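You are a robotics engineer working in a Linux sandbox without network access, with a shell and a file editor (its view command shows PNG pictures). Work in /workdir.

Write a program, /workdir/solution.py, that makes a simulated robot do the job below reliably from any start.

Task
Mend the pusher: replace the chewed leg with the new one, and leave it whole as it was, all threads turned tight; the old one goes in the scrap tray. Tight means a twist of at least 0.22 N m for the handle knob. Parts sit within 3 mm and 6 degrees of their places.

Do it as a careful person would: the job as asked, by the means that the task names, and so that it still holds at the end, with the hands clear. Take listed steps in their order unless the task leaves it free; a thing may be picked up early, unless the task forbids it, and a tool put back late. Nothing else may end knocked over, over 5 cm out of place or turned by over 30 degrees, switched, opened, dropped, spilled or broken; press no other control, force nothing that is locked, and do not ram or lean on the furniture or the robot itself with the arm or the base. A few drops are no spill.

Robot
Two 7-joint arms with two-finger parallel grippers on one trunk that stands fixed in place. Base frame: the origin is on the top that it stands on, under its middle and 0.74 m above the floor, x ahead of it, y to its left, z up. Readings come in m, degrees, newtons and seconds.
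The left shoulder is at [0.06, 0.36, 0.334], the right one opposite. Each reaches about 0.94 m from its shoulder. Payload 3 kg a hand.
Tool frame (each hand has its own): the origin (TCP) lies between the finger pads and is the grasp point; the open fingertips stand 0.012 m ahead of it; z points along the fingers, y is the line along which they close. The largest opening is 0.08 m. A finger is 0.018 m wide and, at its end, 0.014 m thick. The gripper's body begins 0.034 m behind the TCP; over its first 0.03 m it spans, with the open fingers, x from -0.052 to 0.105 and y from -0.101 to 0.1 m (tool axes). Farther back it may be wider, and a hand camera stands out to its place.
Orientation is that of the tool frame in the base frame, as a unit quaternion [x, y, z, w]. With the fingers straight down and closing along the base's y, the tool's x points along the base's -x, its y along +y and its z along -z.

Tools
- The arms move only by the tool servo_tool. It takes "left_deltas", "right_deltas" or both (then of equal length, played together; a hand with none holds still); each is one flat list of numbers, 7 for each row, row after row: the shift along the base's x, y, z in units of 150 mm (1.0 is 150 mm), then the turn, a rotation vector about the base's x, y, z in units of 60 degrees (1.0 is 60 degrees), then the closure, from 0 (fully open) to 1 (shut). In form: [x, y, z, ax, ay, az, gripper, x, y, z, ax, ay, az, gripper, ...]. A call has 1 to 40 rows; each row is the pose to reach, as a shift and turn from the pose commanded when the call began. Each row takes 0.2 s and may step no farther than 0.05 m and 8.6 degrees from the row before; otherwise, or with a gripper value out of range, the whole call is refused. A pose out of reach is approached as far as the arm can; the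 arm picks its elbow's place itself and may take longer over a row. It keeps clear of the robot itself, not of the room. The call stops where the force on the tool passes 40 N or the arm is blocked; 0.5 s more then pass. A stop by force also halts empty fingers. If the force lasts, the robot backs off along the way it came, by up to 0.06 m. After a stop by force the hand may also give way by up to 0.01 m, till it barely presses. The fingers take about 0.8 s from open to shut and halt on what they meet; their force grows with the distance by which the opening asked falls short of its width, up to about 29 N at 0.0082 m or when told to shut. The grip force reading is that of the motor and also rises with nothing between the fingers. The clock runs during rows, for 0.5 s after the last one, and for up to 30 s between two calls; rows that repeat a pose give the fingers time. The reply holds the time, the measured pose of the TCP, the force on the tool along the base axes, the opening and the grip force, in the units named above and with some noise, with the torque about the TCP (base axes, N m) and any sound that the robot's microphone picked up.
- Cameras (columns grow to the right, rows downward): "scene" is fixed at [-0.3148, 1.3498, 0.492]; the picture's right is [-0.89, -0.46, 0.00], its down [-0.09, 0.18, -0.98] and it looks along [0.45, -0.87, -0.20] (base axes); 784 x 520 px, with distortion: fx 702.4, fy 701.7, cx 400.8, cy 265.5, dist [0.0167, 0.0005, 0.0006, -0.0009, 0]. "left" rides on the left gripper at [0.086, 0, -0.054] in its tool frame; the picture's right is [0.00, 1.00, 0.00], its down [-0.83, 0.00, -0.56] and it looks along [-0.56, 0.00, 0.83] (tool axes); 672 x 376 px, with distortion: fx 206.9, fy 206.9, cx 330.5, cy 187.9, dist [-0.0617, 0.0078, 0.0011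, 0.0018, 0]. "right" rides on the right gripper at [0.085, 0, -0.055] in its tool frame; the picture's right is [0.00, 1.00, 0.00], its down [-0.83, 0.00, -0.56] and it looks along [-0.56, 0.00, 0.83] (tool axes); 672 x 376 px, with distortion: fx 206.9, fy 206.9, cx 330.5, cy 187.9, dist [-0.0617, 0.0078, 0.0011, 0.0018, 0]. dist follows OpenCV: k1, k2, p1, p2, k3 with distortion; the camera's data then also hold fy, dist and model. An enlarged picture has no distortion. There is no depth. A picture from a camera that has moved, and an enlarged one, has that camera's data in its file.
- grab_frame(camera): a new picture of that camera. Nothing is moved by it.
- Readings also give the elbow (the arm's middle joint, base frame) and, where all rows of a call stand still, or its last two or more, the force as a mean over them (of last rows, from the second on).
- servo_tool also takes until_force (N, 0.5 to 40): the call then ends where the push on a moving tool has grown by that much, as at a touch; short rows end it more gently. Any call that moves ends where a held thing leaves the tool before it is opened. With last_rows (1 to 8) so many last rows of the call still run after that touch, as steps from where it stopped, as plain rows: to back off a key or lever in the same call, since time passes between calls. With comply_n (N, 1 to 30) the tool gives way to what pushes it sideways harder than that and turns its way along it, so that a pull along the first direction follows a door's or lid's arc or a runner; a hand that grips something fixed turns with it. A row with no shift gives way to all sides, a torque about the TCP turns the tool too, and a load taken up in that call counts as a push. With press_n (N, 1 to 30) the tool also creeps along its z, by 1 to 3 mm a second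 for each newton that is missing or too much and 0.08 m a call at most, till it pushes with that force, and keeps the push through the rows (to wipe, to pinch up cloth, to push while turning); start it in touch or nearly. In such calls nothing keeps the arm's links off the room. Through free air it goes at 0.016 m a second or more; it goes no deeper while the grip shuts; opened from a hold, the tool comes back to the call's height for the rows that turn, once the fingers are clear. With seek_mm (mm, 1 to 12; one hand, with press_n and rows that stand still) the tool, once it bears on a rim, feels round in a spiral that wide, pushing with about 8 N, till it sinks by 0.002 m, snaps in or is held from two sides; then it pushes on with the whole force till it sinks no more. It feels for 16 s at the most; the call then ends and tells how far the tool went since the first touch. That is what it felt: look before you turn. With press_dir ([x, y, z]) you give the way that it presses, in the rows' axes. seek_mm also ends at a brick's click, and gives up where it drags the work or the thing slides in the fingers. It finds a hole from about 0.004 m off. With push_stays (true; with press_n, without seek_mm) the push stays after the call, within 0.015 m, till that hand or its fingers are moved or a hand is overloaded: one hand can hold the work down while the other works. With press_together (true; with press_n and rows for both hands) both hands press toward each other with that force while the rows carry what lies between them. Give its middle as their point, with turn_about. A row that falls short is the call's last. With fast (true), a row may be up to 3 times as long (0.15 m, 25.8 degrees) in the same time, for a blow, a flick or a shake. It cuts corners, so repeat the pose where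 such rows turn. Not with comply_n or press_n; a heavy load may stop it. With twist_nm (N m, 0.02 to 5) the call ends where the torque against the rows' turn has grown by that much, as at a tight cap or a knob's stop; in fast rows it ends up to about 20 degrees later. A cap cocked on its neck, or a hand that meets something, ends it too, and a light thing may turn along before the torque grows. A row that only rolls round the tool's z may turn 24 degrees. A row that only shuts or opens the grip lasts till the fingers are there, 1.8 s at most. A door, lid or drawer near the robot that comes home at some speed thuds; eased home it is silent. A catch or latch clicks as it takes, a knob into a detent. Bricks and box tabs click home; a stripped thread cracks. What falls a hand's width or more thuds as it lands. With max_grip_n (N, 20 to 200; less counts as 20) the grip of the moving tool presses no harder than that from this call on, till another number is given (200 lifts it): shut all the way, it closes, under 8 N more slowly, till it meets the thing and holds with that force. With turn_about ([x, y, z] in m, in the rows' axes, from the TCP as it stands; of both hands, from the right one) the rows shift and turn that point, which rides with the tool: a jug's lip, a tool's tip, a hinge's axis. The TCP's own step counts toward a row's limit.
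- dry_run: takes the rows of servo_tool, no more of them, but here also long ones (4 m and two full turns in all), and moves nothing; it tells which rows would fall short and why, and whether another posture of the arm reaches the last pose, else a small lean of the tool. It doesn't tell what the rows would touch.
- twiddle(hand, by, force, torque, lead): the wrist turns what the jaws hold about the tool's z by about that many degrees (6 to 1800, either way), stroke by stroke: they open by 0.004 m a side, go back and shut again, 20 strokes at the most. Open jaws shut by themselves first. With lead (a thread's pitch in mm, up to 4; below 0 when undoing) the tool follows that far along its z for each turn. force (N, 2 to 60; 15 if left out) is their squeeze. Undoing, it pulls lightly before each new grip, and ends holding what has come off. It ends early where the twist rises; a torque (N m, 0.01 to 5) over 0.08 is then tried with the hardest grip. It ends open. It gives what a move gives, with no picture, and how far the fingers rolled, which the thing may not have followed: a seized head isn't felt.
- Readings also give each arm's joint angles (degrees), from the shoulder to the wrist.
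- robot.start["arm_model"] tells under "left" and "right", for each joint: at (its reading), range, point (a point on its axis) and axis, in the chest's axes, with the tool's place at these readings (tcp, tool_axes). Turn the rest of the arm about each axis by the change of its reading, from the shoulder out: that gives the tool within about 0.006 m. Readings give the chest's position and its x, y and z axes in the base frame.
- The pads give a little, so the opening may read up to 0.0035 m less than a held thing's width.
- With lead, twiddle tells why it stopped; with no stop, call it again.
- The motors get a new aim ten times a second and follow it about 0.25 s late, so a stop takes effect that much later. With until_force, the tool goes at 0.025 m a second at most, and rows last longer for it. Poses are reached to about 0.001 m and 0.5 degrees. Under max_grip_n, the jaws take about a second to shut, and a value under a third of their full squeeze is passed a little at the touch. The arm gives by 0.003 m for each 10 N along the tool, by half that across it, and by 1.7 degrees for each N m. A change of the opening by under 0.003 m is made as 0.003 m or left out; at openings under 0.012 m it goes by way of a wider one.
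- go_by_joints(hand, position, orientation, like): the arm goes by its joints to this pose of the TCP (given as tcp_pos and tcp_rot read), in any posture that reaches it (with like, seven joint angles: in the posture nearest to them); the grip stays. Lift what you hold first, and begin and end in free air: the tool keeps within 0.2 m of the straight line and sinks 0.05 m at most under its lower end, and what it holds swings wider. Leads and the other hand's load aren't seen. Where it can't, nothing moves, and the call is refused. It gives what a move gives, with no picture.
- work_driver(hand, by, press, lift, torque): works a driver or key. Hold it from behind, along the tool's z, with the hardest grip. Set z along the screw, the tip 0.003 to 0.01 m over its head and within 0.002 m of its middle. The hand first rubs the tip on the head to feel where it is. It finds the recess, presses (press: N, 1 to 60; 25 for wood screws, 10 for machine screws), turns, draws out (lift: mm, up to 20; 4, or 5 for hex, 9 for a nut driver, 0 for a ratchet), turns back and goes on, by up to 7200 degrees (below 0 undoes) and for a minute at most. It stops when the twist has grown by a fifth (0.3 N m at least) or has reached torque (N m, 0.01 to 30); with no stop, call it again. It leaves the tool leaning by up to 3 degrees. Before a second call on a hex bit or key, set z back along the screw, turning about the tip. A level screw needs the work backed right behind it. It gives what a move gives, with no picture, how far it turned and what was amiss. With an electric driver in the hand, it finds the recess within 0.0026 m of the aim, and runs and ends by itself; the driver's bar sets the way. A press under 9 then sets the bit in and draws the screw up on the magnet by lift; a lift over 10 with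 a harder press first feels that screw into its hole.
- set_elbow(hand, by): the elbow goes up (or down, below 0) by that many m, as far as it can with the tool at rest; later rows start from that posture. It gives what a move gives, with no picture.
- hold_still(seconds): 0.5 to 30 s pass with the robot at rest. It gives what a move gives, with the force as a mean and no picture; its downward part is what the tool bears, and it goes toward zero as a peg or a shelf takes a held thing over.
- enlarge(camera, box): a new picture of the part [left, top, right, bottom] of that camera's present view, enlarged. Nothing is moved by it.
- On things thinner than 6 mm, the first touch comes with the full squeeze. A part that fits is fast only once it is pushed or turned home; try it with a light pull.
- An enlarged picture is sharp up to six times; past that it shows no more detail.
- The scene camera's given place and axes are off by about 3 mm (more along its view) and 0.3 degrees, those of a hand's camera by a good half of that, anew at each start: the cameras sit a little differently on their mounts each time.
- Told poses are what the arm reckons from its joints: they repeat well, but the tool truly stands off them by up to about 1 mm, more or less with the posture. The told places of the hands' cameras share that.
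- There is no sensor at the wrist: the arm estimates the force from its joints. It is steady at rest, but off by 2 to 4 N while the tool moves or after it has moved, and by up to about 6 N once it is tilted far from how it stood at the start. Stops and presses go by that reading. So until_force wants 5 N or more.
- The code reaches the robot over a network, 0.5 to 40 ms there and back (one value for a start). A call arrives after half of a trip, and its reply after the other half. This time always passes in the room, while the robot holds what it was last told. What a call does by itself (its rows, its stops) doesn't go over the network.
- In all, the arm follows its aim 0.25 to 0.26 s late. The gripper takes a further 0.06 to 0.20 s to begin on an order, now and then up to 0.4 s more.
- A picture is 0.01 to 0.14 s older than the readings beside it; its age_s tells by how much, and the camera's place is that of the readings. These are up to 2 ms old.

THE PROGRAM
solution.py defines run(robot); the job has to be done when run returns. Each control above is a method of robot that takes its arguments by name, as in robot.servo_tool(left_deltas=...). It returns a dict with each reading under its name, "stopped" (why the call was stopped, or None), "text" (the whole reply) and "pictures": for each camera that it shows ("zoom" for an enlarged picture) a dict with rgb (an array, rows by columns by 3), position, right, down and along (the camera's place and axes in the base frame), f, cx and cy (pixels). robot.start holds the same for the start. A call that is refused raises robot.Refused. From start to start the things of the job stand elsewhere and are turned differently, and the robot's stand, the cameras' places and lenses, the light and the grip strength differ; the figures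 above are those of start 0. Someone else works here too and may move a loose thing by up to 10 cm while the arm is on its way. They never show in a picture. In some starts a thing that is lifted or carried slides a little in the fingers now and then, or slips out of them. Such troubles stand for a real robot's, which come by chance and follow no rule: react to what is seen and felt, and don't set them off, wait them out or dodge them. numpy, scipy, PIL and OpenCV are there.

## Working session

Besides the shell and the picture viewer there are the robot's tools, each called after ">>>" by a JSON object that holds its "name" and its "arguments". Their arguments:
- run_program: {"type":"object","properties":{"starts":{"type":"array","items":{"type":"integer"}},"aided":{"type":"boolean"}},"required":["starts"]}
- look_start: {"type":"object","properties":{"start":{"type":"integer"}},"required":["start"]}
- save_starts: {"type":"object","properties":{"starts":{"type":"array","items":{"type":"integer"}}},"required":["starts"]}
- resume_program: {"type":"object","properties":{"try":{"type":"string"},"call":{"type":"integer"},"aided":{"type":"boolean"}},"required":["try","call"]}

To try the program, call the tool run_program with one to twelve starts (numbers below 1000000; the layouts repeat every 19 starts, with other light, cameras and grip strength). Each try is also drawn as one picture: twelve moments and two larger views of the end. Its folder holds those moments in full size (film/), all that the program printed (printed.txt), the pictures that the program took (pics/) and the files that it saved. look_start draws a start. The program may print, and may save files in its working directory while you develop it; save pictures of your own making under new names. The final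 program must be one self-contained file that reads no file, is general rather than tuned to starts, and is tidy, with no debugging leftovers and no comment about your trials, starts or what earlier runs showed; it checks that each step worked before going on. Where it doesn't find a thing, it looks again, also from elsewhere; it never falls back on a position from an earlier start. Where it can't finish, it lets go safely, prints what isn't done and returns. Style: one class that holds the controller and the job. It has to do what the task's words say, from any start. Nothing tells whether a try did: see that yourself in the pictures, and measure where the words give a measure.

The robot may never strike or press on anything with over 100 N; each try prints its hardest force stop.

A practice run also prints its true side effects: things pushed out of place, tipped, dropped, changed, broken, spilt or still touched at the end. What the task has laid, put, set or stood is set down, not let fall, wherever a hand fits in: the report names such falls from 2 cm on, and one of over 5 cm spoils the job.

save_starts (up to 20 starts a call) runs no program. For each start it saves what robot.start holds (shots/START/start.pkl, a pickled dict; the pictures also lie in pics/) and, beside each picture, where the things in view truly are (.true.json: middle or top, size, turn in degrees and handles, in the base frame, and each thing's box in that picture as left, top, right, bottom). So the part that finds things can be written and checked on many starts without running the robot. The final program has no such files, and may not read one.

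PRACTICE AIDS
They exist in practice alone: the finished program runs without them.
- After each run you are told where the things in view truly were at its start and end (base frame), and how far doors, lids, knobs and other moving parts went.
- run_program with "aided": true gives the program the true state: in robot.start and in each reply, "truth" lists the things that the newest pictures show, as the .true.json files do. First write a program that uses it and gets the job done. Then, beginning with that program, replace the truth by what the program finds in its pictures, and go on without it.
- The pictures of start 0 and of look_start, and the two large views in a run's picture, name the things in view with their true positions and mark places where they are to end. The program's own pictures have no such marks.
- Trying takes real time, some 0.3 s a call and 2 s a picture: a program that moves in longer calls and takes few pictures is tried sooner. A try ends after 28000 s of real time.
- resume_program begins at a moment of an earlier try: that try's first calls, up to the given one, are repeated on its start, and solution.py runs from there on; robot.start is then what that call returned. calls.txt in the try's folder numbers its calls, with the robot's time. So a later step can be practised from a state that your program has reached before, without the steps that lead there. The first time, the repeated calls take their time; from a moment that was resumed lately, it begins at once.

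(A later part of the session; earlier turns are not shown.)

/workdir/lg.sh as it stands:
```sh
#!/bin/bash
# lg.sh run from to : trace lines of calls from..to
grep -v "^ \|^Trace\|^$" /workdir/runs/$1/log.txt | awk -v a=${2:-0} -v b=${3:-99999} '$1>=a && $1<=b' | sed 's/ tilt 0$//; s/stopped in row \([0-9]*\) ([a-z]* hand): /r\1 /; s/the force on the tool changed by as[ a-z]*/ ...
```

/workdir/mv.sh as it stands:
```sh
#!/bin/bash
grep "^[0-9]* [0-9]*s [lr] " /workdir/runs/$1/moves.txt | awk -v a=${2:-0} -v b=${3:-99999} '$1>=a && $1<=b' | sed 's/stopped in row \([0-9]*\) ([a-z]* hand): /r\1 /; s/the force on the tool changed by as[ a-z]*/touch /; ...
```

>>> {"name": "run_program", "arguments": {"starts": [13,0,2,3,5,6], "aided": true}}

```text
start 13: the program ran to its end; ended at 331 s after 159 calls; force stops 0; side effects: pb knob is still touched; picture: runs/026_start13/film.png
truly, at the start (base frame, m): pusher sole middle [0.363, 0.052, 0.039], turned -132.0 degrees; leg middle [0.129, -0.098, 0.022], turned 168.0 degrees; leg middle [0.377, 0.04, 0.022], turned 48.0 degrees; riser middle [0.363, 0.052, 0.041], turned -132.0 degrees; pusher handle middle [0.363, 0.052, 0.092], turned -132.0 degrees; handle knob middle [0.429, 0.124, 0.076], turned -132.0 degrees; handle knob middle [0.297, -0.022, 0.076], turned -132.0 degrees; chewed leg middle [0.35, 0.063, 0.022], turned -132.0 degrees; scrap top [0.32, -0.352, 0.004], turned 94.0 degrees; pusher leaflet middle [0.58, 0.022, 0.133], turned -90.0 degrees; scrap tray middle [0.32, -0.352, 0.015], turned 94.0 degrees; clamp knob middle [0.4, 0.352, 0.013], turned -70.0 degrees; clamp knob middle [0.4, 0.427, 0.013], turned -90.0 degrees
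truly, at the end (base frame, m): pusher sole middle [0.256, -0.11, 0.039], turned 64.0 degrees; leg middle [0.166, -0.245, 0.022], turned -172.0 degrees; leg middle [0.239, -0.102, 0.022], turned -116.0 degrees; pusher handle middle [0.256, -0.11, 0.092], turned 64.0 degrees; handle knob middle [0.481, 0.301, 0.013], turned 26.0 degrees; handle knob middle [0.0, -0.699, 0.385], turned 141.0 degrees; chewed leg middle [0.272, -0.118, 0.022], turned 64.0 degrees; scrap top [0.324, -0.362, 0.004], turned 94.0 degrees; scrap tray middle [0.324, -0.362, 0.015], turned 94.0 degrees; pusher leaflet middle [0.58, 0.022, 0.133], turned -90.0 degrees
unscrew second knob: the sole had to be looked for
unscrew second knob: the second knob is not on the pusher
unscrew second knob: the second knob is not on the pusher
unscrew second knob: the second knob is not on the pusher
unscrew second knob: the second knob is not on the pusher
unscrew second knob: the second knob is not on the pusher
FAILED s,*a,**k)
           ~^^^^^^^^^^
  File "solution.py", line 1054, in reach_knob
    self.see_seated(knob, view)
    ~~~~~~~~~~~~~~~^^^^^^^^^^^^
  File "solution.py", line 814, in see_seated
    raise RuntimeError(f"the {name} is not on the pusher")
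RuntimeError: the second knob is not on the pusher

start 0: the program ran to its end; ended at 758 s after 409 calls; force stops 0; side effects: none; picture: runs/026_start0/film.png
truly, at the start (base frame, m): pusher sole middle [0.34, 0.081, 0.039], turned -37.0 degrees; leg middle [0.125, -0.07, 0.022], turned 67.0 degrees; leg middle [0.35, 0.095, 0.022], turned 143.0 degrees; riser middle [0.34, 0.081, 0.041], turned -37.0 degrees; pusher handle middle [0.34, 0.081, 0.092], turned -37.0 degrees; handle knob middle [0.262, 0.139, 0.076], turned -37.0 degrees; handle knob middle [0.419, 0.021, 0.076], turned -37.0 degrees; chewed leg middle [0.329, 0.067, 0.022], turned -37.0 degrees; scrap top [0.455, -0.17, 0.004], turned -90.0 degrees; pusher leaflet middle [0.621, 0.083, 0.133], turned -92.0 degrees; clamp knob middle [0.45, 0.402, 0.013], turned -70.0 degrees; feather middle [0.358, 0.418, 0.008], turned -90.0 degrees; clamp knob middle [0.45, 0.477, 0.013], turned -90.0 degrees; feather middle [0.359, 0.466, 0.008], turned -93.0 degrees; feather middle [0.275, 0.417, 0.008], turned -88.0 degrees; scrap tray middle [0.455, -0.17, 0.015], turned -90.0 degrees
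truly, at the end (base frame, m): pusher sole middle [0.341, 0.076, 0.039], turned -35.0 degrees; leg middle [0.33, 0.062, 0.022], turned -35.0 degrees; leg middle [0.351, 0.091, 0.022], turned 145.0 degrees; riser middle [0.341, 0.076, 0.041], turned -35.0 degrees; pusher handle middle [0.341, 0.077, 0.092], turned -35.0 degrees; handle knob middle [0.26, 0.133, 0.076], turned 167.0 degrees; handle knob middle [0.422, 0.02, 0.076], turned -5.0 degrees; chewed leg middle [0.457, -0.17, 0.026], turned -90.0 degrees

start 2: the program ran to its end; ended at 699 s after 387 calls; force stops 0; side effects: none; picture: runs/026_start2/film.png
truly, at the start (base frame, m): pusher sole middle [0.226, 0.037, 0.039], turned -34.0 degrees; leg middle [0.219, -0.221, 0.022], turned -13.0 degrees; leg middle [0.236, 0.052, 0.022], turned 146.0 degrees; pusher handle middle [0.226, 0.037, 0.092], turned -34.0 degrees; handle knob middle [0.146, 0.092, 0.076], turned -34.0 degrees; handle knob middle [0.308, -0.018, 0.076], turned -34.0 degrees; chewed leg middle [0.216, 0.023, 0.022], turned -34.0 degrees; scrap top [0.405, -0.17, 0.004], turned -90.0 degrees; pusher leaflet middle [0.571, 0.06, 0.133], turned -89.0 degrees; scrap tray middle [0.405, -0.17, 0.015], turned -90.0 degrees; clamp knob middle [0.4, 0.402, 0.013], turned -70.0 degrees; clamp knob middle [0.4, 0.477, 0.013], turned -90.0 degrees; feather middle [0.308, 0.418, 0.008], turned -90.0 degrees; feather middle [0.309, 0.466, 0.008], turned -93.0 degrees; spacer middle [0.395, 0.545, 0.014], turned -90.0 degrees; feather middle [0.225, 0.417, 0.008], turned -88.0 degrees
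truly, at the end (base frame, m): pusher sole middle [0.225, 0.035, 0.039], turned -30.0 degrees; leg middle [0.216, 0.019, 0.022], turned -30.0 degrees; leg middle [0.234, 0.05, 0.022], turned 150.0 degrees; riser middle [0.225, 0.036, 0.041], turned -30.0 degrees; pusher handle middle [0.225, 0.036, 0.092], turned -30.0 degrees; handle knob middle [0.14, 0.084, 0.076], turned 151.0 degrees; handle knob middle [0.309, -0.014, 0.076], turned 158.0 degrees; chewed leg middle [0.407, -0.17, 0.026], turned -90.0 degrees; scrap top [0.405, -0.17, 0.004], turned -90.0 degrees

start 3: the program ran to its end; ended at 208 s after 112 calls; force stops 0; side effects: none; picture: runs/026_start3/film.png
truly, at the start (base frame, m): pusher sole middle [0.172, -0.029, 0.039], turned -106.0 degrees; leg middle [0.358, -0.131, 0.022], turned -83.0 degrees; leg middle [0.189, -0.034, 0.022], turned 74.0 degrees; riser middle [0.172, -0.029, 0.041], turned -106.0 degrees; pusher handle middle [0.172, -0.029, 0.092], turned -106.0 degrees; handle knob middle [0.199, 0.064, 0.076], turned -106.0 degrees; handle knob middle [0.144, -0.124, 0.076], turned -106.0 degrees; chewed leg middle [0.155, -0.024, 0.022], turned -106.0 degrees; scrap top [0.406, 0.144, 0.004], turned 54.0 degrees; pusher leaflet middle [0.634, 0.05, 0.133], turned -90.0 degrees; clamp knob middle [0.45, 0.402, 0.013], turned -70.0 degrees; scrap tray middle [0.406, 0.144, 0.015], turned 54.0 degrees; clamp knob middle [0.45, 0.477, 0.013], turned -90.0 degrees; feather middle [0.358, 0.418, 0.008], turned -90.0 degrees; feather middle [0.359, 0.466, 0.008], turned -93.0 degrees
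truly, at the end (base frame, m): pusher sole middle [0.174, -0.03, 0.039], turned -105.0 degrees; leg middle [0.358, -0.131, 0.022], turned -83.0 degrees; leg middle [0.191, -0.035, 0.022], turned 75.0 degrees; riser middle [0.174, -0.03, 0.041], turned -105.0 degrees; pusher handle middle [0.174, -0.03, 0.092], turned -105.0 degrees; handle knob middle [0.347, 0.102, 0.02], turned -23.0 degrees; handle knob middle [0.148, -0.125, 0.076], turned -105.0 degrees; chewed leg middle [0.157, -0.025, 0.022], turned -105.0 degrees; scrap top [0.406, 0.144, 0.004], turned 54.0 degrees; scrap tray middle [0.406, 0.144, 0.015], turned 54.0 degrees; feather middle [0.275, 0.417, 0.008], turned -88.0 degrees; feather middle [0.358, 0.418, 0.008], turned -90.0 degrees; feather middle [0.275, 0.465, 0.008], turned -91.0 degrees; pusher leaflet middle [0.634, 0.05, 0.133], turned -90.0 degrees; clamp knob middle [0.45, 0.402, 0.013], turned -70.0 degrees
unscrew first knob: the sole had to be looked for
unscrew first knob: the first knob is not on the pusher
unscrew first knob: the first knob is not on the pusher
unscrew first knob: the first knob is not on the pusher
unscrew first knob: the first knob is not on the pusher
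unscrew first knob: the first knob is not on the pusher
FAILED (s,*a,**k)
           ~^^^^^^^^^^
  File "solution.py", line 1054, in reach_knob
    self.see_seated(knob, view)
    ~~~~~~~~~~~~~~~^^^^^^^^^^^^
  File "solution.py", line 814, in see_seated
    raise RuntimeError(f"the {name} is not on the pusher")
RuntimeError: the first knob is not on the pusher

start 5: the program ran to its end; ended at 575 s after 447 calls; force stops 0; side effects: none; picture: runs/026_start5/film.png
truly, at the start (base frame, m): pusher sole middle [0.317, 0.103, 0.039], turned -161.0 degrees; leg middle [0.171, -0.181, 0.022], turned -176.0 degrees; riser middle [0.317, 0.103, 0.041], turned -161.0 degrees; pusher handle middle [0.317, 0.103, 0.092], turned -161.0 degrees; handle knob middle [0.409, 0.135, 0.076], turned -161.0 degrees; handle knob middle [0.224, 0.071, 0.076], turned -161.0 degrees; chewed leg middle [0.311, 0.12, 0.022], turned -161.0 degrees; scrap top [0.455, -0.17, 0.004], turned -90.0 degrees; clamp knob middle [0.45, 0.402, 0.013], turned -70.0 degrees; pusher leaflet middle [0.614, 0.093, 0.133], turned -89.0 degrees; clamp knob middle [0.45, 0.477, 0.013], turned -90.0 degrees; spacer middle [0.445, 0.545, 0.014], turned -90.0 degrees; feather middle [0.358, 0.418, 0.008], turned -90.0 degrees; scrap tray middle [0.455, -0.17, 0.015], turned -90.0 degrees; spacer middle [0.445, 0.605, 0.014], turned -90.0 degrees
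truly, at the end (base frame, m): pusher sole middle [0.323, 0.1, 0.039], turned -156.0 degrees; leg middle [0.316, 0.117, 0.022], turned -156.0 degrees; leg middle [0.331, 0.084, 0.022], turned 24.0 degrees; riser middle [0.323, 0.1, 0.041], turned -155.0 degrees; pusher handle middle [0.324, 0.1, 0.092], turned -156.0 degrees; handle knob middle [0.413, 0.141, 0.076], turned 34.0 degrees; handle knob middle [0.141, 0.062, 0.013], turned 65.0 degrees; chewed leg middle [0.458, -0.17, 0.026], turned -90.0 degrees; scrap top [0.455, -0.17, 0.004], turned -90.0 degrees
assemble second knob: no hand reaches the second knob
assemble second knob: no hand reaches the second knob
assemble second knob: no hand reaches the second knob
assemble second knob: no hand reaches the second knob
assemble second knob: no hand reaches the second knob
assemble second knob: no hand reaches the second knob
FAILED ^^^^^^
  File "solution.py", line 1170, in assemble
    self.insert(name, self.bring(name, aims, "sole"))
                      ~~~~~~~~~~^^^^^^^^^^^^^^^^^^^^
  File "solution.py", line 979, in bring
    raise RuntimeError(f"no hand reaches the {name}")
RuntimeError: no hand reaches the second knob

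start 6: the program ran to its end; ended at 741 s after 417 calls; force stops 0; side effects: none; picture: runs/026_start6/film.png
truly, at the start (base frame, m): pusher sole middle [0.425, 0.211, 0.039], turned -120.0 degrees; leg middle [0.307, -0.243, 0.022], turned -87.0 degrees; leg middle [0.44, 0.203, 0.022], turned 60.0 degrees; riser middle [0.425, 0.211, 0.041], turned -120.0 degrees; pusher handle middle [0.425, 0.211, 0.092], turned -120.0 degrees; handle knob middle [0.473, 0.296, 0.076], turned -120.0 degrees; handle knob middle [0.376, 0.126, 0.076], turned -120.0 degrees; chewed leg middle [0.41, 0.22, 0.022], turned -120.0 degrees; scrap top [0.455, -0.12, 0.004], turned -90.0 degrees; pusher leaflet middle [0.624, 0.095, 0.133], turned -89.0 degrees; clamp knob middle [0.45, 0.452, 0.013], turned -70.0 degrees; clamp knob middle [0.45, 0.527, 0.013], turned -90.0 degrees; feather middle [0.358, 0.468, 0.008], turned -90.0 degrees; feather middle [0.359, 0.516, 0.008], turned -93.0 degrees; scrap tray middle [0.455, -0.12, 0.015], turned -90.0 degrees; spacer middle [0.445, 0.595, 0.014], turned -90.0 degrees
truly, at the end (base frame, m): pusher sole middle [0.488, 0.214, 0.039], turned -67.0 degrees; leg middle [0.471, 0.207, 0.022], turned -67.0 degrees; leg middle [0.503, 0.221, 0.022], turned 113.0 degrees; riser middle [0.488, 0.214, 0.041], turned -67.0 degrees; pusher handle middle [0.488, 0.214, 0.092], turned -67.0 degrees; handle knob middle [0.45, 0.304, 0.076], turned -19.0 degrees; handle knob middle [0.526, 0.124, 0.076], turned 117.0 degrees; chewed leg middle [0.454, -0.12, 0.026], turned -90.0 degrees
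unscrew first knob: the fingers missed the first knob
unscrew first knob: the sole is not where it was
```

```bash
cd /workdir && ./lg.sh 026_start13 55 140 | grep -v "grasp"; ./mv.sh 026_start13 105 126 | cut -c1-170; echo; ./lg.sh 026_start3 38 92| grep -v grasp; 
```

```text
59 112s   < firm_stroke first knob [72.0364  0.    ] gap 0.0466 0.3 z 0.0855 q [ 45  12 -11 149   7  19 -68]
71 165s   < spin first knob None gap 0.0323 32.3 z 0.0989 q [ 60  11 -25 149  12  22  52]
73 166s   fit first knob/left n3 sup 0.84 d -0.7 0.3 -0.1 | 0.0 -0.0 -46.4 err -1.6 0.9 0.2 3.6 tilt 1
73 166s   fit sole/None n1 sup 0.59 d -0.9 0.8 -0.1 | -0.0 -0.1 0.1 err -1.1 0.0 -0.6 -0.3
73 166s  > lay_aside first knob l
74 166s   < choose first knob left cost 0.7 goal [0.48 0.3 ] 102
74 166s   > set_down first knob l
78 171s     stop: r6 touch [0.4804 0.2999 0.0264] F [-2.8, -1.2, 0.8] Tz -0.1
78 172s    < lower  0.0003 gap 0.0323 31.7 z 0.0264 q [ 26  22 -12 148  25  11 -42]
80 174s  > unscrew second knob l
88 189s    fit sole/None n1 sup 0.69 d 0.5 -1.3 -0.1 | 0.1 0.1 0.4 err -0.6 -1.3 -0.7 0.1
88 189s    fit second knob/sole n3 sup 0.90 d -0.1 0.1 -0.0 | -0.0 -0.0 -35.6 err 0.1 1.3 0.3 0.5
88 189s   < reach_knob second knob 0.0
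94 204s   < firm_stroke second knob [72.2344  0.    ] gap 0.0454 0.1 z 0.0873 q [ 44   9   9 153  -5  18 -26]
99 215s   < firm_stroke second knob [71.9052  0.    ] gap 0.0454 0.0 z 0.0867 q [ 40   9  13 154  -7  18 -24]
104 227s   < firm_stroke second knob [71.7971  0.    ] gap 0.0454 0.1 z 0.087 q [ 36   9  17 153  -8  18 -23]
116 280s   < spin second knob None gap 0.0322 28.3 z 0.098 q [  19    8   33  153  -13   21 -146]
118 282s   fit second knob/right n3 sup 0.83 d -0.6 -0.7 -0.6 | 0.0 -0.1 14.8 err -1.3 0.9 0.2 -1.4 tilt 1
118 282s   fit sole/None n1 sup 0.21 d 1.0 -4.5 0.1 | -0.0 -0.0 2.1 err -192.5 -24.5 -0.5 -13.8
118 282s   fit sole/None n3 sup 0.20 d 8.0 28.4 0.1 | -0.0 -0.0 -18.0 err -175.9 -55.6 -0.5 -33.9
118 282s   > overview  r
131 298s   fit sole/None n3 sup 0.73 d 192.1 26.7 -0.2 | -0.1 -0.0 15.8 err -0.4 -0.1 -0.9 -0.1
131 298s   SETBACK the sole had to be looked for
131 298s  > recover  r
132 303s  > unscrew second knob r
139 323s    fit sole/None n1 sup 0.85 d -0.4 2.3 1.4 | -0.0 0.0 -0.4 err -0.8 2.2 0.5 -0.5
139 323s    fit second knob/right n3 sup 0.00 d 0.0 -0.0 0.0 | 0.0 0.0 0.0 err -1.7 0.5 0.2 -1.0 tilt 1
139 323s   SETBACK the second knob is not on the pusher
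139 323s  > recover  l
140 324s  > unscrew second knob l
105 229s r n5 1.5s to [ 0.299 -0.0217 0.0985] 173.8 err [ 0.7 0.6 -0.3] [0.1 0.1 0.4] gap 0.0454 F [0.7, 1.3, 0.8] Tz -0.02 q [ 46 7 9 153 -3 20 63] {} 
106 229s r n1 0.7s to [ 0.299 -0.0217 0.098 ] 173.8 err [0.5 0.5 0.4] [ 0.1 0.1 -0.3] gap 0.0454 F [1.8, 1.2, 1.0] Tz 0.05 q [ 46 7 9 153 -3 20 63] {'until_force': 9} 
107 232s r n10 2.6s to [ 0.299 -0.0217 0.0987] 29.8 err [ 0.9 -0.1 -0.1] [ 0.1 0.1 -0.5] gap 0.0317 F [2.7, 2.0, -0.2] Tz 0.05 q [ 16 8 36 153 -14 20 -145] {} 
108 237s r n20 5.3s to [ 0.299 -0.0217 0.0987] 29.8 err [-0.8 0.1 -0.9] [-0.2 0.3 -0.1] gap 0.0315 F [-3.8, -5.4, 3.5] Tz 0.1 q [ 18 8 34 154 -13 20 -145] {} 
109 243s r n20 5.6s to [ 0.299 -0.0217 0.0987] 29.8 err [ 0.5 -0.2 -0.4] [-0.1 0.2 -0.3] gap 0.0317 F [-1.7, -0.7, 1.2] Tz 0.03 q [ 18 8 34 153 -14 20 -146] {} 
110 248s r n20 5.3s to [ 0.299 -0.0217 0.0987] 29.8 err [ 0.3 0.1 -0.4] [-0.1 0.2 -0. ] gap 0.0318 F [0.1, -1.0, 0.6] Tz -0.06 q [ 18 8 34 153 -13 20 -146] {} 
111 254s r n20 5.5s to [ 0.299 -0.0217 0.0987] 29.8 err [-0.1 -0.5 0.1] [-0.1 0.1 0.1] gap 0.0322 F [0.2, -0.2, -0.3] Tz 0.12 q [ 18 8 34 153 -13 20 -145] {} 
112 259s r n20 5.4s to [ 0.299 -0.0217 0.0987] 29.8 err [-0. 0.1 0. ] [ 0. 0. -0.4] gap 0.0322 F [0.5, -0.1, 1.8] Tz 0.02 q [ 18 8 34 153 -13 20 -146] {} 
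113 264s r n20 5.3s to [ 0.299 -0.0217 0.0987] 29.8 err [-0.2 -0.3 0. ] [ 0. 0. -0.] gap 0.0322 F [-0.4, -0.9, 0.2] Tz 0.05 q [ 18 8 34 153 -13 20 -146] {} 
114 270s r n20 5.5s to [ 0.299 -0.0217 0.0987] 29.8 err [0. 0.1 0. ] [0. 0.4 0.1] gap 0.0322 F [0.9, -3.2, 2.0] Tz 0.02 q [ 19 8 33 153 -13 20 -145] {} 
115 275s r n20 5.2s to [ 0.299 -0.0217 0.0987] 29.8 err [ 0.1 -0.1 0.3] [-0.1 -0.3 -0.4] gap 0.0322 F [-0.3, -1.6, 1.9] Tz -0.05 q [ 19 8 34 153 -13 21 -146] {} 
116 280s r n20 5.3s to [ 0.299 -0.0217 0.0987] 29.8 err [0.2 0.2 0.7] [-0.1 -0.1 0.3] gap 0.0322 F [-0.6, -0.3, 1.4] Tz 0.05 q [ 19 8 33 153 -13 21 -146] {} 
117 282s r n5 1.5s to [ 0.299 -0.0217 0.1185] 29.7 err [-0.2 -0.4 0.2] [ 0. -0.1 -0.1] gap 0.0322 F [0.0, -1.0, 0.3] Tz -0.07 q [ 18 4 36 154 -5 24 -151] {} 
119 284s r n4 2.3s to [ 0.2989 -0.0216 0.25 ] 29.7 err [-0.4 -0.1 -0.3] [ 0.1 0.1 -0.1] gap 0.0322 F [0.2, -0.7, 1.8] Tz 0.12 q [ 22 -19 33 149 14 48 -166] {} 
121 288s r n16 3.7s to [ 0.38 -0.19 0.36] -90.0 err [ 0.4 -0.1 0.2] [-0.1 0.2 0.2] gap 0.0322 F [0.9, 1.7, 0.8] Tz 0.04 q [ -5 -39 28 147 18 70 -78] {} 
124 291s r n12 3.0s to [ 0.38 -0.19 0.36] -0.0 err [ 0.6 -0.3 -0.2] [-0.1 -0.2 -0. ] gap 0.0322 F [-0.7, 0.1, 0.0] Tz -0.03 q [ 14 -35 12 147 8 68 -159] {} 

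44 79s    fit sole/None n1 sup 0.64 d -0.5 0.1 0.6 | 0.1 0.0 -0.1 err 0.3 -0.3 0.1 -0.5
44 79s    fit first knob/sole n3 sup 0.83 d 0.1 -0.0 -0.1 | 0.0 0.0 35.8 err 0.6 -0.8 1.0 -0.7
44 79s   < reach_knob first knob 180.0
50 92s   < firm_stroke first knob [72.0871  0.    ] gap 0.0462 0.0 z 0.0877 q [ 42  14  27 147 -17  21 -26]
55 104s   < firm_stroke first knob [71.927  0.   ] gap 0.0465 0.0 z 0.0874 q [ 40  14  28 146 -19  22 -23]
60 115s   < firm_stroke first knob [71.9281  0.    ] gap 0.0462 0.0 z 0.088 q [ 38  14  30 147 -20  22 -23]
72 168s   < spin first knob None gap 0.0329 44.4 z 0.0996 q [  17   17   50  146  -31   27 -133]
74 170s   fit first knob/right n3 sup 0.96 d 1.0 0.3 -1.0 | 0.0 -0.0 -4.8 err -0.4 -0.4 0.4 1.0
74 170s   fit sole/None n1 sup 0.49 d 0.1 -0.7 -0.9 | -0.0 -0.0 -0.3 err 0.1 -3.2 -0.9 -1.8
74 170s   fit sole/None n3 sup 0.03 d -100.8 13.2 -0.6 | -0.0 0.0 -13.0 err -100.7 -12.3 -0.5 -14.5
74 170s   > overview  r
87 188s   fit sole/None n3 sup 0.68 d -0.7 2.2 -0.8 | -0.0 0.1 1.6 err -0.8 -0.3 -0.8 0.1
87 188s   SETBACK the sole had to be looked for
87 188s  > recover  r
88 193s  > unscrew first knob r
92 199s    fit sole/None n1 sup 0.91 d 0.8 0.3 0.6 | 0.0 -0.1 -0.3 err 0.0 0.0 -0.1 -0.2
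92 199s    fit first knob/right n3 sup 0.00 d 0.0 0.0 -0.5 | -0.0 0.0 0.2 err 85.3 -126.6 114.6 -14.4 tilt 90
92 199s   SETBACK the first knob is not on the pusher
92 199s  > recover  r
```

```bash
cd /workdir && ./lg.sh 026_start6 36 100; ./mv.sh 026_start6 44 62 | cut -c1-200; ./lg.sh 026_start5 370 392 | cut -c1-220
```

```text
37 61s   fit sole/None n1 sup 0.71 d -1.2 2.6 0.5 | 0.1 -0.0 0.0 err -0.2 0.3 -1.7 0.1
37 61s   < scars  0.1912
37 61s   < scars  0.0047
37 61s  < cramped  0.0
37 61s  > unscrew first knob l
42 68s    fit sole/None n1 sup 0.78 d 0.5 0.1 0.5 | 0.1 -0.0 -0.0 err 0.2 -0.9 -0.5 0.2
42 68s    fit first knob/sole n3 sup 0.93 d 0.2 -0.1 -0.1 | 0.0 0.0 34.6 err 0.4 -0.1 0.4 -1.2
42 68s   < reach_knob first knob 0.0
45 74s    < grasp first knob None gap 0.0333 44.1 z 0.0854 q [  22   10  -12  152    7   18 -152]
48 81s   < firm_stroke first knob [71.4643  0.    ] gap 0.0462 0.0 z 0.0865 q [ 33  10 -22 153  12  18 -84]
50 86s    < grasp first knob None gap 0.0333 43.9 z 0.0857 q [  20   10  -10  153    4   18 -150]
53 93s   < firm_stroke first knob [71.926  0.   ] gap 0.0462 0.1 z 0.0864 q [ 31  10 -20 153  10  18 -82]
55 97s    < grasp first knob None gap 0.0333 44.0 z 0.0856 q [  17   10   -7  152    4   19 -150]
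58 104s   < firm_stroke first knob [72.0861  0.    ] gap 0.0462 0.0 z 0.0865 q [ 28  10 -18 153   9  18 -82]
63 120s   SETBACK the fingers missed the first knob
63 120s  > recover  l
66 126s  > unscrew first knob l
70 131s    fit sole/None n1 sup 0.03 d -5.7 1.3 -0.0 | 0.0 0.0 0.2 err 14.9 -37.5 -0.5 -59.6
70 131s    fit sole/None n3 sup 0.76 d -21.5 38.7 0.7 | -0.0 0.1 59.6 err -0.4 0.7 0.2 -0.2
70 131s   SETBACK the sole is not where it was
70 131s  > recover  l
71 133s  > unscrew first knob l
75 136s    fit sole/None n1 sup 0.82 d -0.3 -0.9 0.6 | 0.0 0.1 -0.1 err -0.6 -0.3 0.8 -0.3
75 136s    fit first knob/sole n3 sup 0.97 d 0.1 0.2 0.5 | -0.0 0.0 -3.0 err 0.4 -0.4 -0.6 -0.7
75 136s   < reach_knob first knob 0.0
78 142s    < grasp first knob None gap 0.0333 43.6 z 0.0867 q [ 14   3  -4 162   1  14 -87]
81 150s   < firm_stroke first knob [71.8126  0.    ] gap 0.0462 0.0 z 0.0884 q [ 22   3 -11 162   2  15 -16]
83 154s    < grasp first knob None gap 0.0333 44.0 z 0.0866 q [ 16   3  -5 162   1  14 -87]
86 162s   < firm_stroke first knob [71.9499  0.    ] gap 0.0462 0.0 z 0.0884 q [ 23   3 -12 162   2  15 -16]
88 166s    < grasp first knob None gap 0.0333 43.6 z 0.0871 q [ 17   3  -6 162   1  15 -87]
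91 173s   < firm_stroke first knob [72.0864  0.    ] gap 0.0462 0.1 z 0.0892 q [ 24   3 -13 162   2  15 -16]
44 73s l n13 3.2s to [0.4728 0.2963 0.0855] 24.2 err [-0.4 0.1 0.1] [-0.1 -0.2 -0.3] gap 0.0459 F [-1.1, 0.6, 0.4] Tz -0.08 q [ 22 10 -12 152 7 18 -152] {'until_force': 9} 
45 74s l n1 0.9s to [0.4728 0.2962 0.0855] 24.3 err [-0.2 0.2 0.1] [-0. -0.3 -0.1] gap 0.0333 F [-0.3, 0.7, 0.5] Tz -0.06 q [ 22 10 -12 152 7 18 -152] {} 
46 76s l n6 1.7s to [0.4727 0.2962 0.0855] 24.3 err [0.5 0.5 0.2] [ 0. 0.1 -0.1] gap 0.0333 F [-6.1, -0.7, 19.6] Tz -0.13 q [ 22 10 -12 152 6 18 -152] {'press_n': 18.0} 
47 80s l n18 4.2s to [0.4734 0.2959 0.0853] 96.4 err [-0.6 1. -0.3] [-0.2 -0.1 0.5] gap 0.0333 F [-2.0, -1.2, 19.3] Tz -0.11 q [ 33 10 -22 152 13 18 -84] {'press_n': 18.0} 
48 81s l n2 1.5s to [0.4745 0.2954 0.0936] 95.8 err [ 1.2 -2.1 7.1] [-0. 0. -0.2] gap 0.0462 F [-0.6, 0.5, -0.2] Tz -0.14 q [ 33 10 -22 153 12 18 -84] {} 
49 84s l n10 2.5s to [0.4728 0.2963 0.0855] 24.2 err [-0. 0.2 -0.2] [ 0.2 0. -0.1] gap 0.0462 F [-0.9, -0.6, -0.1] Tz -0.1 q [ 20 10 -10 153 4 18 -150] {} 
50 86s l n1 1.7s to [0.4729 0.2963 0.0855] 24.2 err [ 0.1 0.1 -0.2] [ 0.2 0. -0.2] gap 0.0333 F [-0.2, -1.3, 0.5] Tz -0.12 q [ 20 10 -10 153 4 18 -150] {} 
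51 87s l n6 1.7s to [0.4729 0.2962 0.0856] 24.2 err [0.6 0.6 0.1] [0.2 0.3 0. ] gap 0.0333 F [-6.6, 0.2, 18.5] Tz -0.11 q [ 20 10 -10 152 4 18 -150] {'press_n': 18.0} 
52 91s l n18 4.1s to [0.4737 0.296 0.0855] 96.2 err [-0.6 1.2 -0.1] [-0.1 -0.1 0.1] gap 0.0333 F [-0.7, -0.7, 18.0] Tz -0.13 q [ 31 10 -20 152 10 18 -82] {'press_n': 18.0} 
53 93s l n2 1.6s to [0.475 0.2955 0.0936] 96.2 err [ 0.7 -2.1 7.2] [ 0. -0. -0.] gap 0.0462 F [-1.4, -0.4, -0.2] Tz -0.18 q [ 31 10 -20 153 10 18 -82] {} 
54 95s l n10 2.5s to [0.4728 0.2963 0.0855] 24.2 err [ 0.3 0.3 -0.1] [-0. -0.4 -0.1] gap 0.0462 F [-0.5, 0.0, 0.2] Tz -0.16 q [ 17 10 -7 152 4 18 -150] {} 
55 97s l n1 1.5s to [0.4729 0.2963 0.0855] 24.2 err [ 0.3 0.4 -0.1] [ 0.1 -0.4 -0. ] gap 0.0333 F [0.8, -0.2, 0.7] Tz -0.18 q [ 17 10 -7 152 4 19 -150] {} 
56 99s l n6 1.7s to [0.4731 0.2962 0.0855] 24.2 err [0.7 0.7 0. ] [ 0.1 0.1 -0. ] gap 0.0333 F [-5.4, -1.4, 18.8] Tz -0.18 q [ 17 10 -7 152 4 18 -150] {'press_n': 18.0} 
57 103s l n18 4.1s to [0.474 0.2959 0.0855] 96.2 err [-0.9 1.5 -0.1] [-0.3 -0.1 -0.1] gap 0.0333 F [-2.7, -0.9, 17.3] Tz -0.27 q [ 28 10 -17 152 10 18 -82] {'press_n': 18.0} 
58 104s l n2 1.6s to [0.4756 0.2952 0.0936] 96.3 err [ 1.7 -2. 7.1] [-0. 0. -0.] gap 0.0462 F [-1.2, -0.1, 0.3] Tz -0.18 q [ 28 10 -18 153 9 18 -82] {} 
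59 106s l n5 1.5s to [0.4728 0.2963 0.0985] 16.2 err [-0.6 0.4 -0.2] [0.3 0.2 0.6] gap 0.0462 F [-0.5, -0.4, -1.0] Tz -0.25 q [ 17 7 -8 153 2 20 -157] {} 
60 107s l n1 0.8s to [0.4728 0.2963 0.0981] 16.2 err [-0.6 0.2 -0.5] [ 0.2 0. -0.3] gap 0.0462 F [-1.4, -0.3, -0.6] Tz -0.2 q [ 17 7 -8 153 2 20 -156] {'until_force': 9} 
61 109s l n10 2.5s to [0.4728 0.2963 0.0989] -127.8 err [-0.1 0.3 -0.3] [-0. -0.3 -0.5] gap 0.0314 F [0.7, 3.7, 0.0] Tz -0.14 q [ 46 8 -34 153 13 21 52] {} 
62 114s l n20 5.3s to [0.4728 0.2963 0.0989] -127.8 err [-0.1 -0.3 0.3] [ 0.2 -0.2 -0.2] gap 0.0314 F [-0.4, -0.1, 0.4] Tz -0.26 q [ 48 9 -36 153 15 20 50] {} 
370 571s    dry: (row 11: the arm would meet the robot's body; short by 0.061 m and 13.0 degrees; another posture of the arm reaches the last pose)
371 571s    dry: (row 8: the arm would meet the robot's body; short by 0.055 m and 12.0 degrees; another posture of the arm reaches the last pose)
372 571s    dry: (row 8: the arm would meet the robot's body; short by 0.017 m and 4.0 degrees; another posture of the arm reaches the last pose)
373 571s    dry: (row 10: the arm would meet the robot's body; short by 0.023 m and 5.0 degrees; another posture of the arm reaches the last pose)
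374 571s    dry: (row 10: the arm would meet the robot's body; short by 0.006 m and 1.0 degrees; another posture of the arm reaches the last pose)
375 571s    dry: (row 10: the arm would meet the robot's body; short by 0.056 m and 12.0 degrees; another posture of the arm reaches the last pose)
376 571s    dry: (row 10: the arm would meet the robot's body; short by 0.044 m and 9.0 degrees; another posture of the arm reaches the last pose)
377 571s    dry: (row 10: the arm would meet the robot's body; short by 0.044 m and 9.0 degrees; another posture of the arm reaches the last pose)
377 571s   < choose second knob sole None
378 571s    dry: (row 8: the arm would meet the robot's body; short by 0.017 m and 4.0 degrees; another posture of the arm reaches the last pose)
379 571s    dry: (row 8: the arm would meet the robot's body; short by 0.055 m and 12.0 degrees; another posture of the arm reaches the last pose)
380 571s    dry: (row 8: the arm would meet the robot's body; short by 0.017 m and 4.0 degrees; another posture of the arm reaches the last pose)
381 571s    dry: (row 11: the arm would meet the robot's body; short by 0.061 m and 13.0 degrees; another posture of the arm reaches the last pose)
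382 571s    dry: (row 11: the arm would meet the robot's body; short by 0.061 m and 13.0 degrees; another posture of the arm reaches the last pose)
383 571s    dry: (row 11: the arm would meet the robot's body; short by 0.061 m and 13.0 degrees; another posture of the arm reaches the last pose)
384 571s    dry: (row 10: the arm would meet the robot's body; short by 0.056 m and 12.0 degrees; another posture of the arm reaches the last pose)
385 571s    dry: (row 10: the arm would meet the robot's body; short by 0.056 m and 12.0 degrees; another posture of the arm reaches the last pose)
386 571s    dry: (row 10: the arm would meet the robot's body; short by 0.044 m and 9.0 degrees; another posture of the arm reaches the last pose)
387 571s    dry: (row 9: the arm would meet the robot's body; short by 0.039 m and 8.0 degrees; another posture of the arm reaches the last pose)
387 571s   < choose second knob None
387 571s   SETBACK no hand reaches the second knob
387 571s  > recover  r
387 571s  > assemble second knob r
388 571s    dry: (row 10: the arm would meet the robot's body; short by 0.023 m and 5.0 degrees; another posture of the arm reaches the last pose)
389 571s    dry: (row 8: the arm would meet the robot's body; short by 0.055 m and 12.0 degrees; another posture of the arm reaches the last pose)
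390 571s    dry: (row 11: the arm would meet the robot's body; short by 0.061 m and 13.0 degrees; another posture of the arm reaches the last pose)
391 571s    dry: (row 8: the arm would meet the robot's body; short by 0.055 m and 12.0 degrees; another posture of the arm reaches the last pose)
392 571s    dry: (row 8: the arm would meet the robot's body; short by 0.017 m and 4.0 degrees; another posture of the arm reaches the last pose)
```

```bash
cd /workdir && ls && wc -l src/*.py && cat build.sh
```

```text
base.py
build.sh
col.py
dl.py
e1.py
e2.py
e3.py
e4.py
e5.py
e6.py
e7.py
e8.py
e9.py
ed.py
lay.py
lg.sh
mont.py
mv.sh
pics
pr.sh
runs
shot.py
shots
solution.py
src
start0
t1.py
t2.py
t3.py
t4.py
t5.py
t_col.py
t_plot.py
tmp
vl.py
  164 src/a_geom.py
  180 src/b_vision.py
  878 src/c_job.py
   80 src/dev.py
 1302 total
#!/bin/bash
# build.sh [dev]: assemble solution.py
cd /workdir; cat src/a_geom.py src/b_vision.py src/c_job.py > solution.py
[ "$1" = dev ] && cat src/dev.py >> solution.py
python -c "import solution" && wc -l solution.py
```

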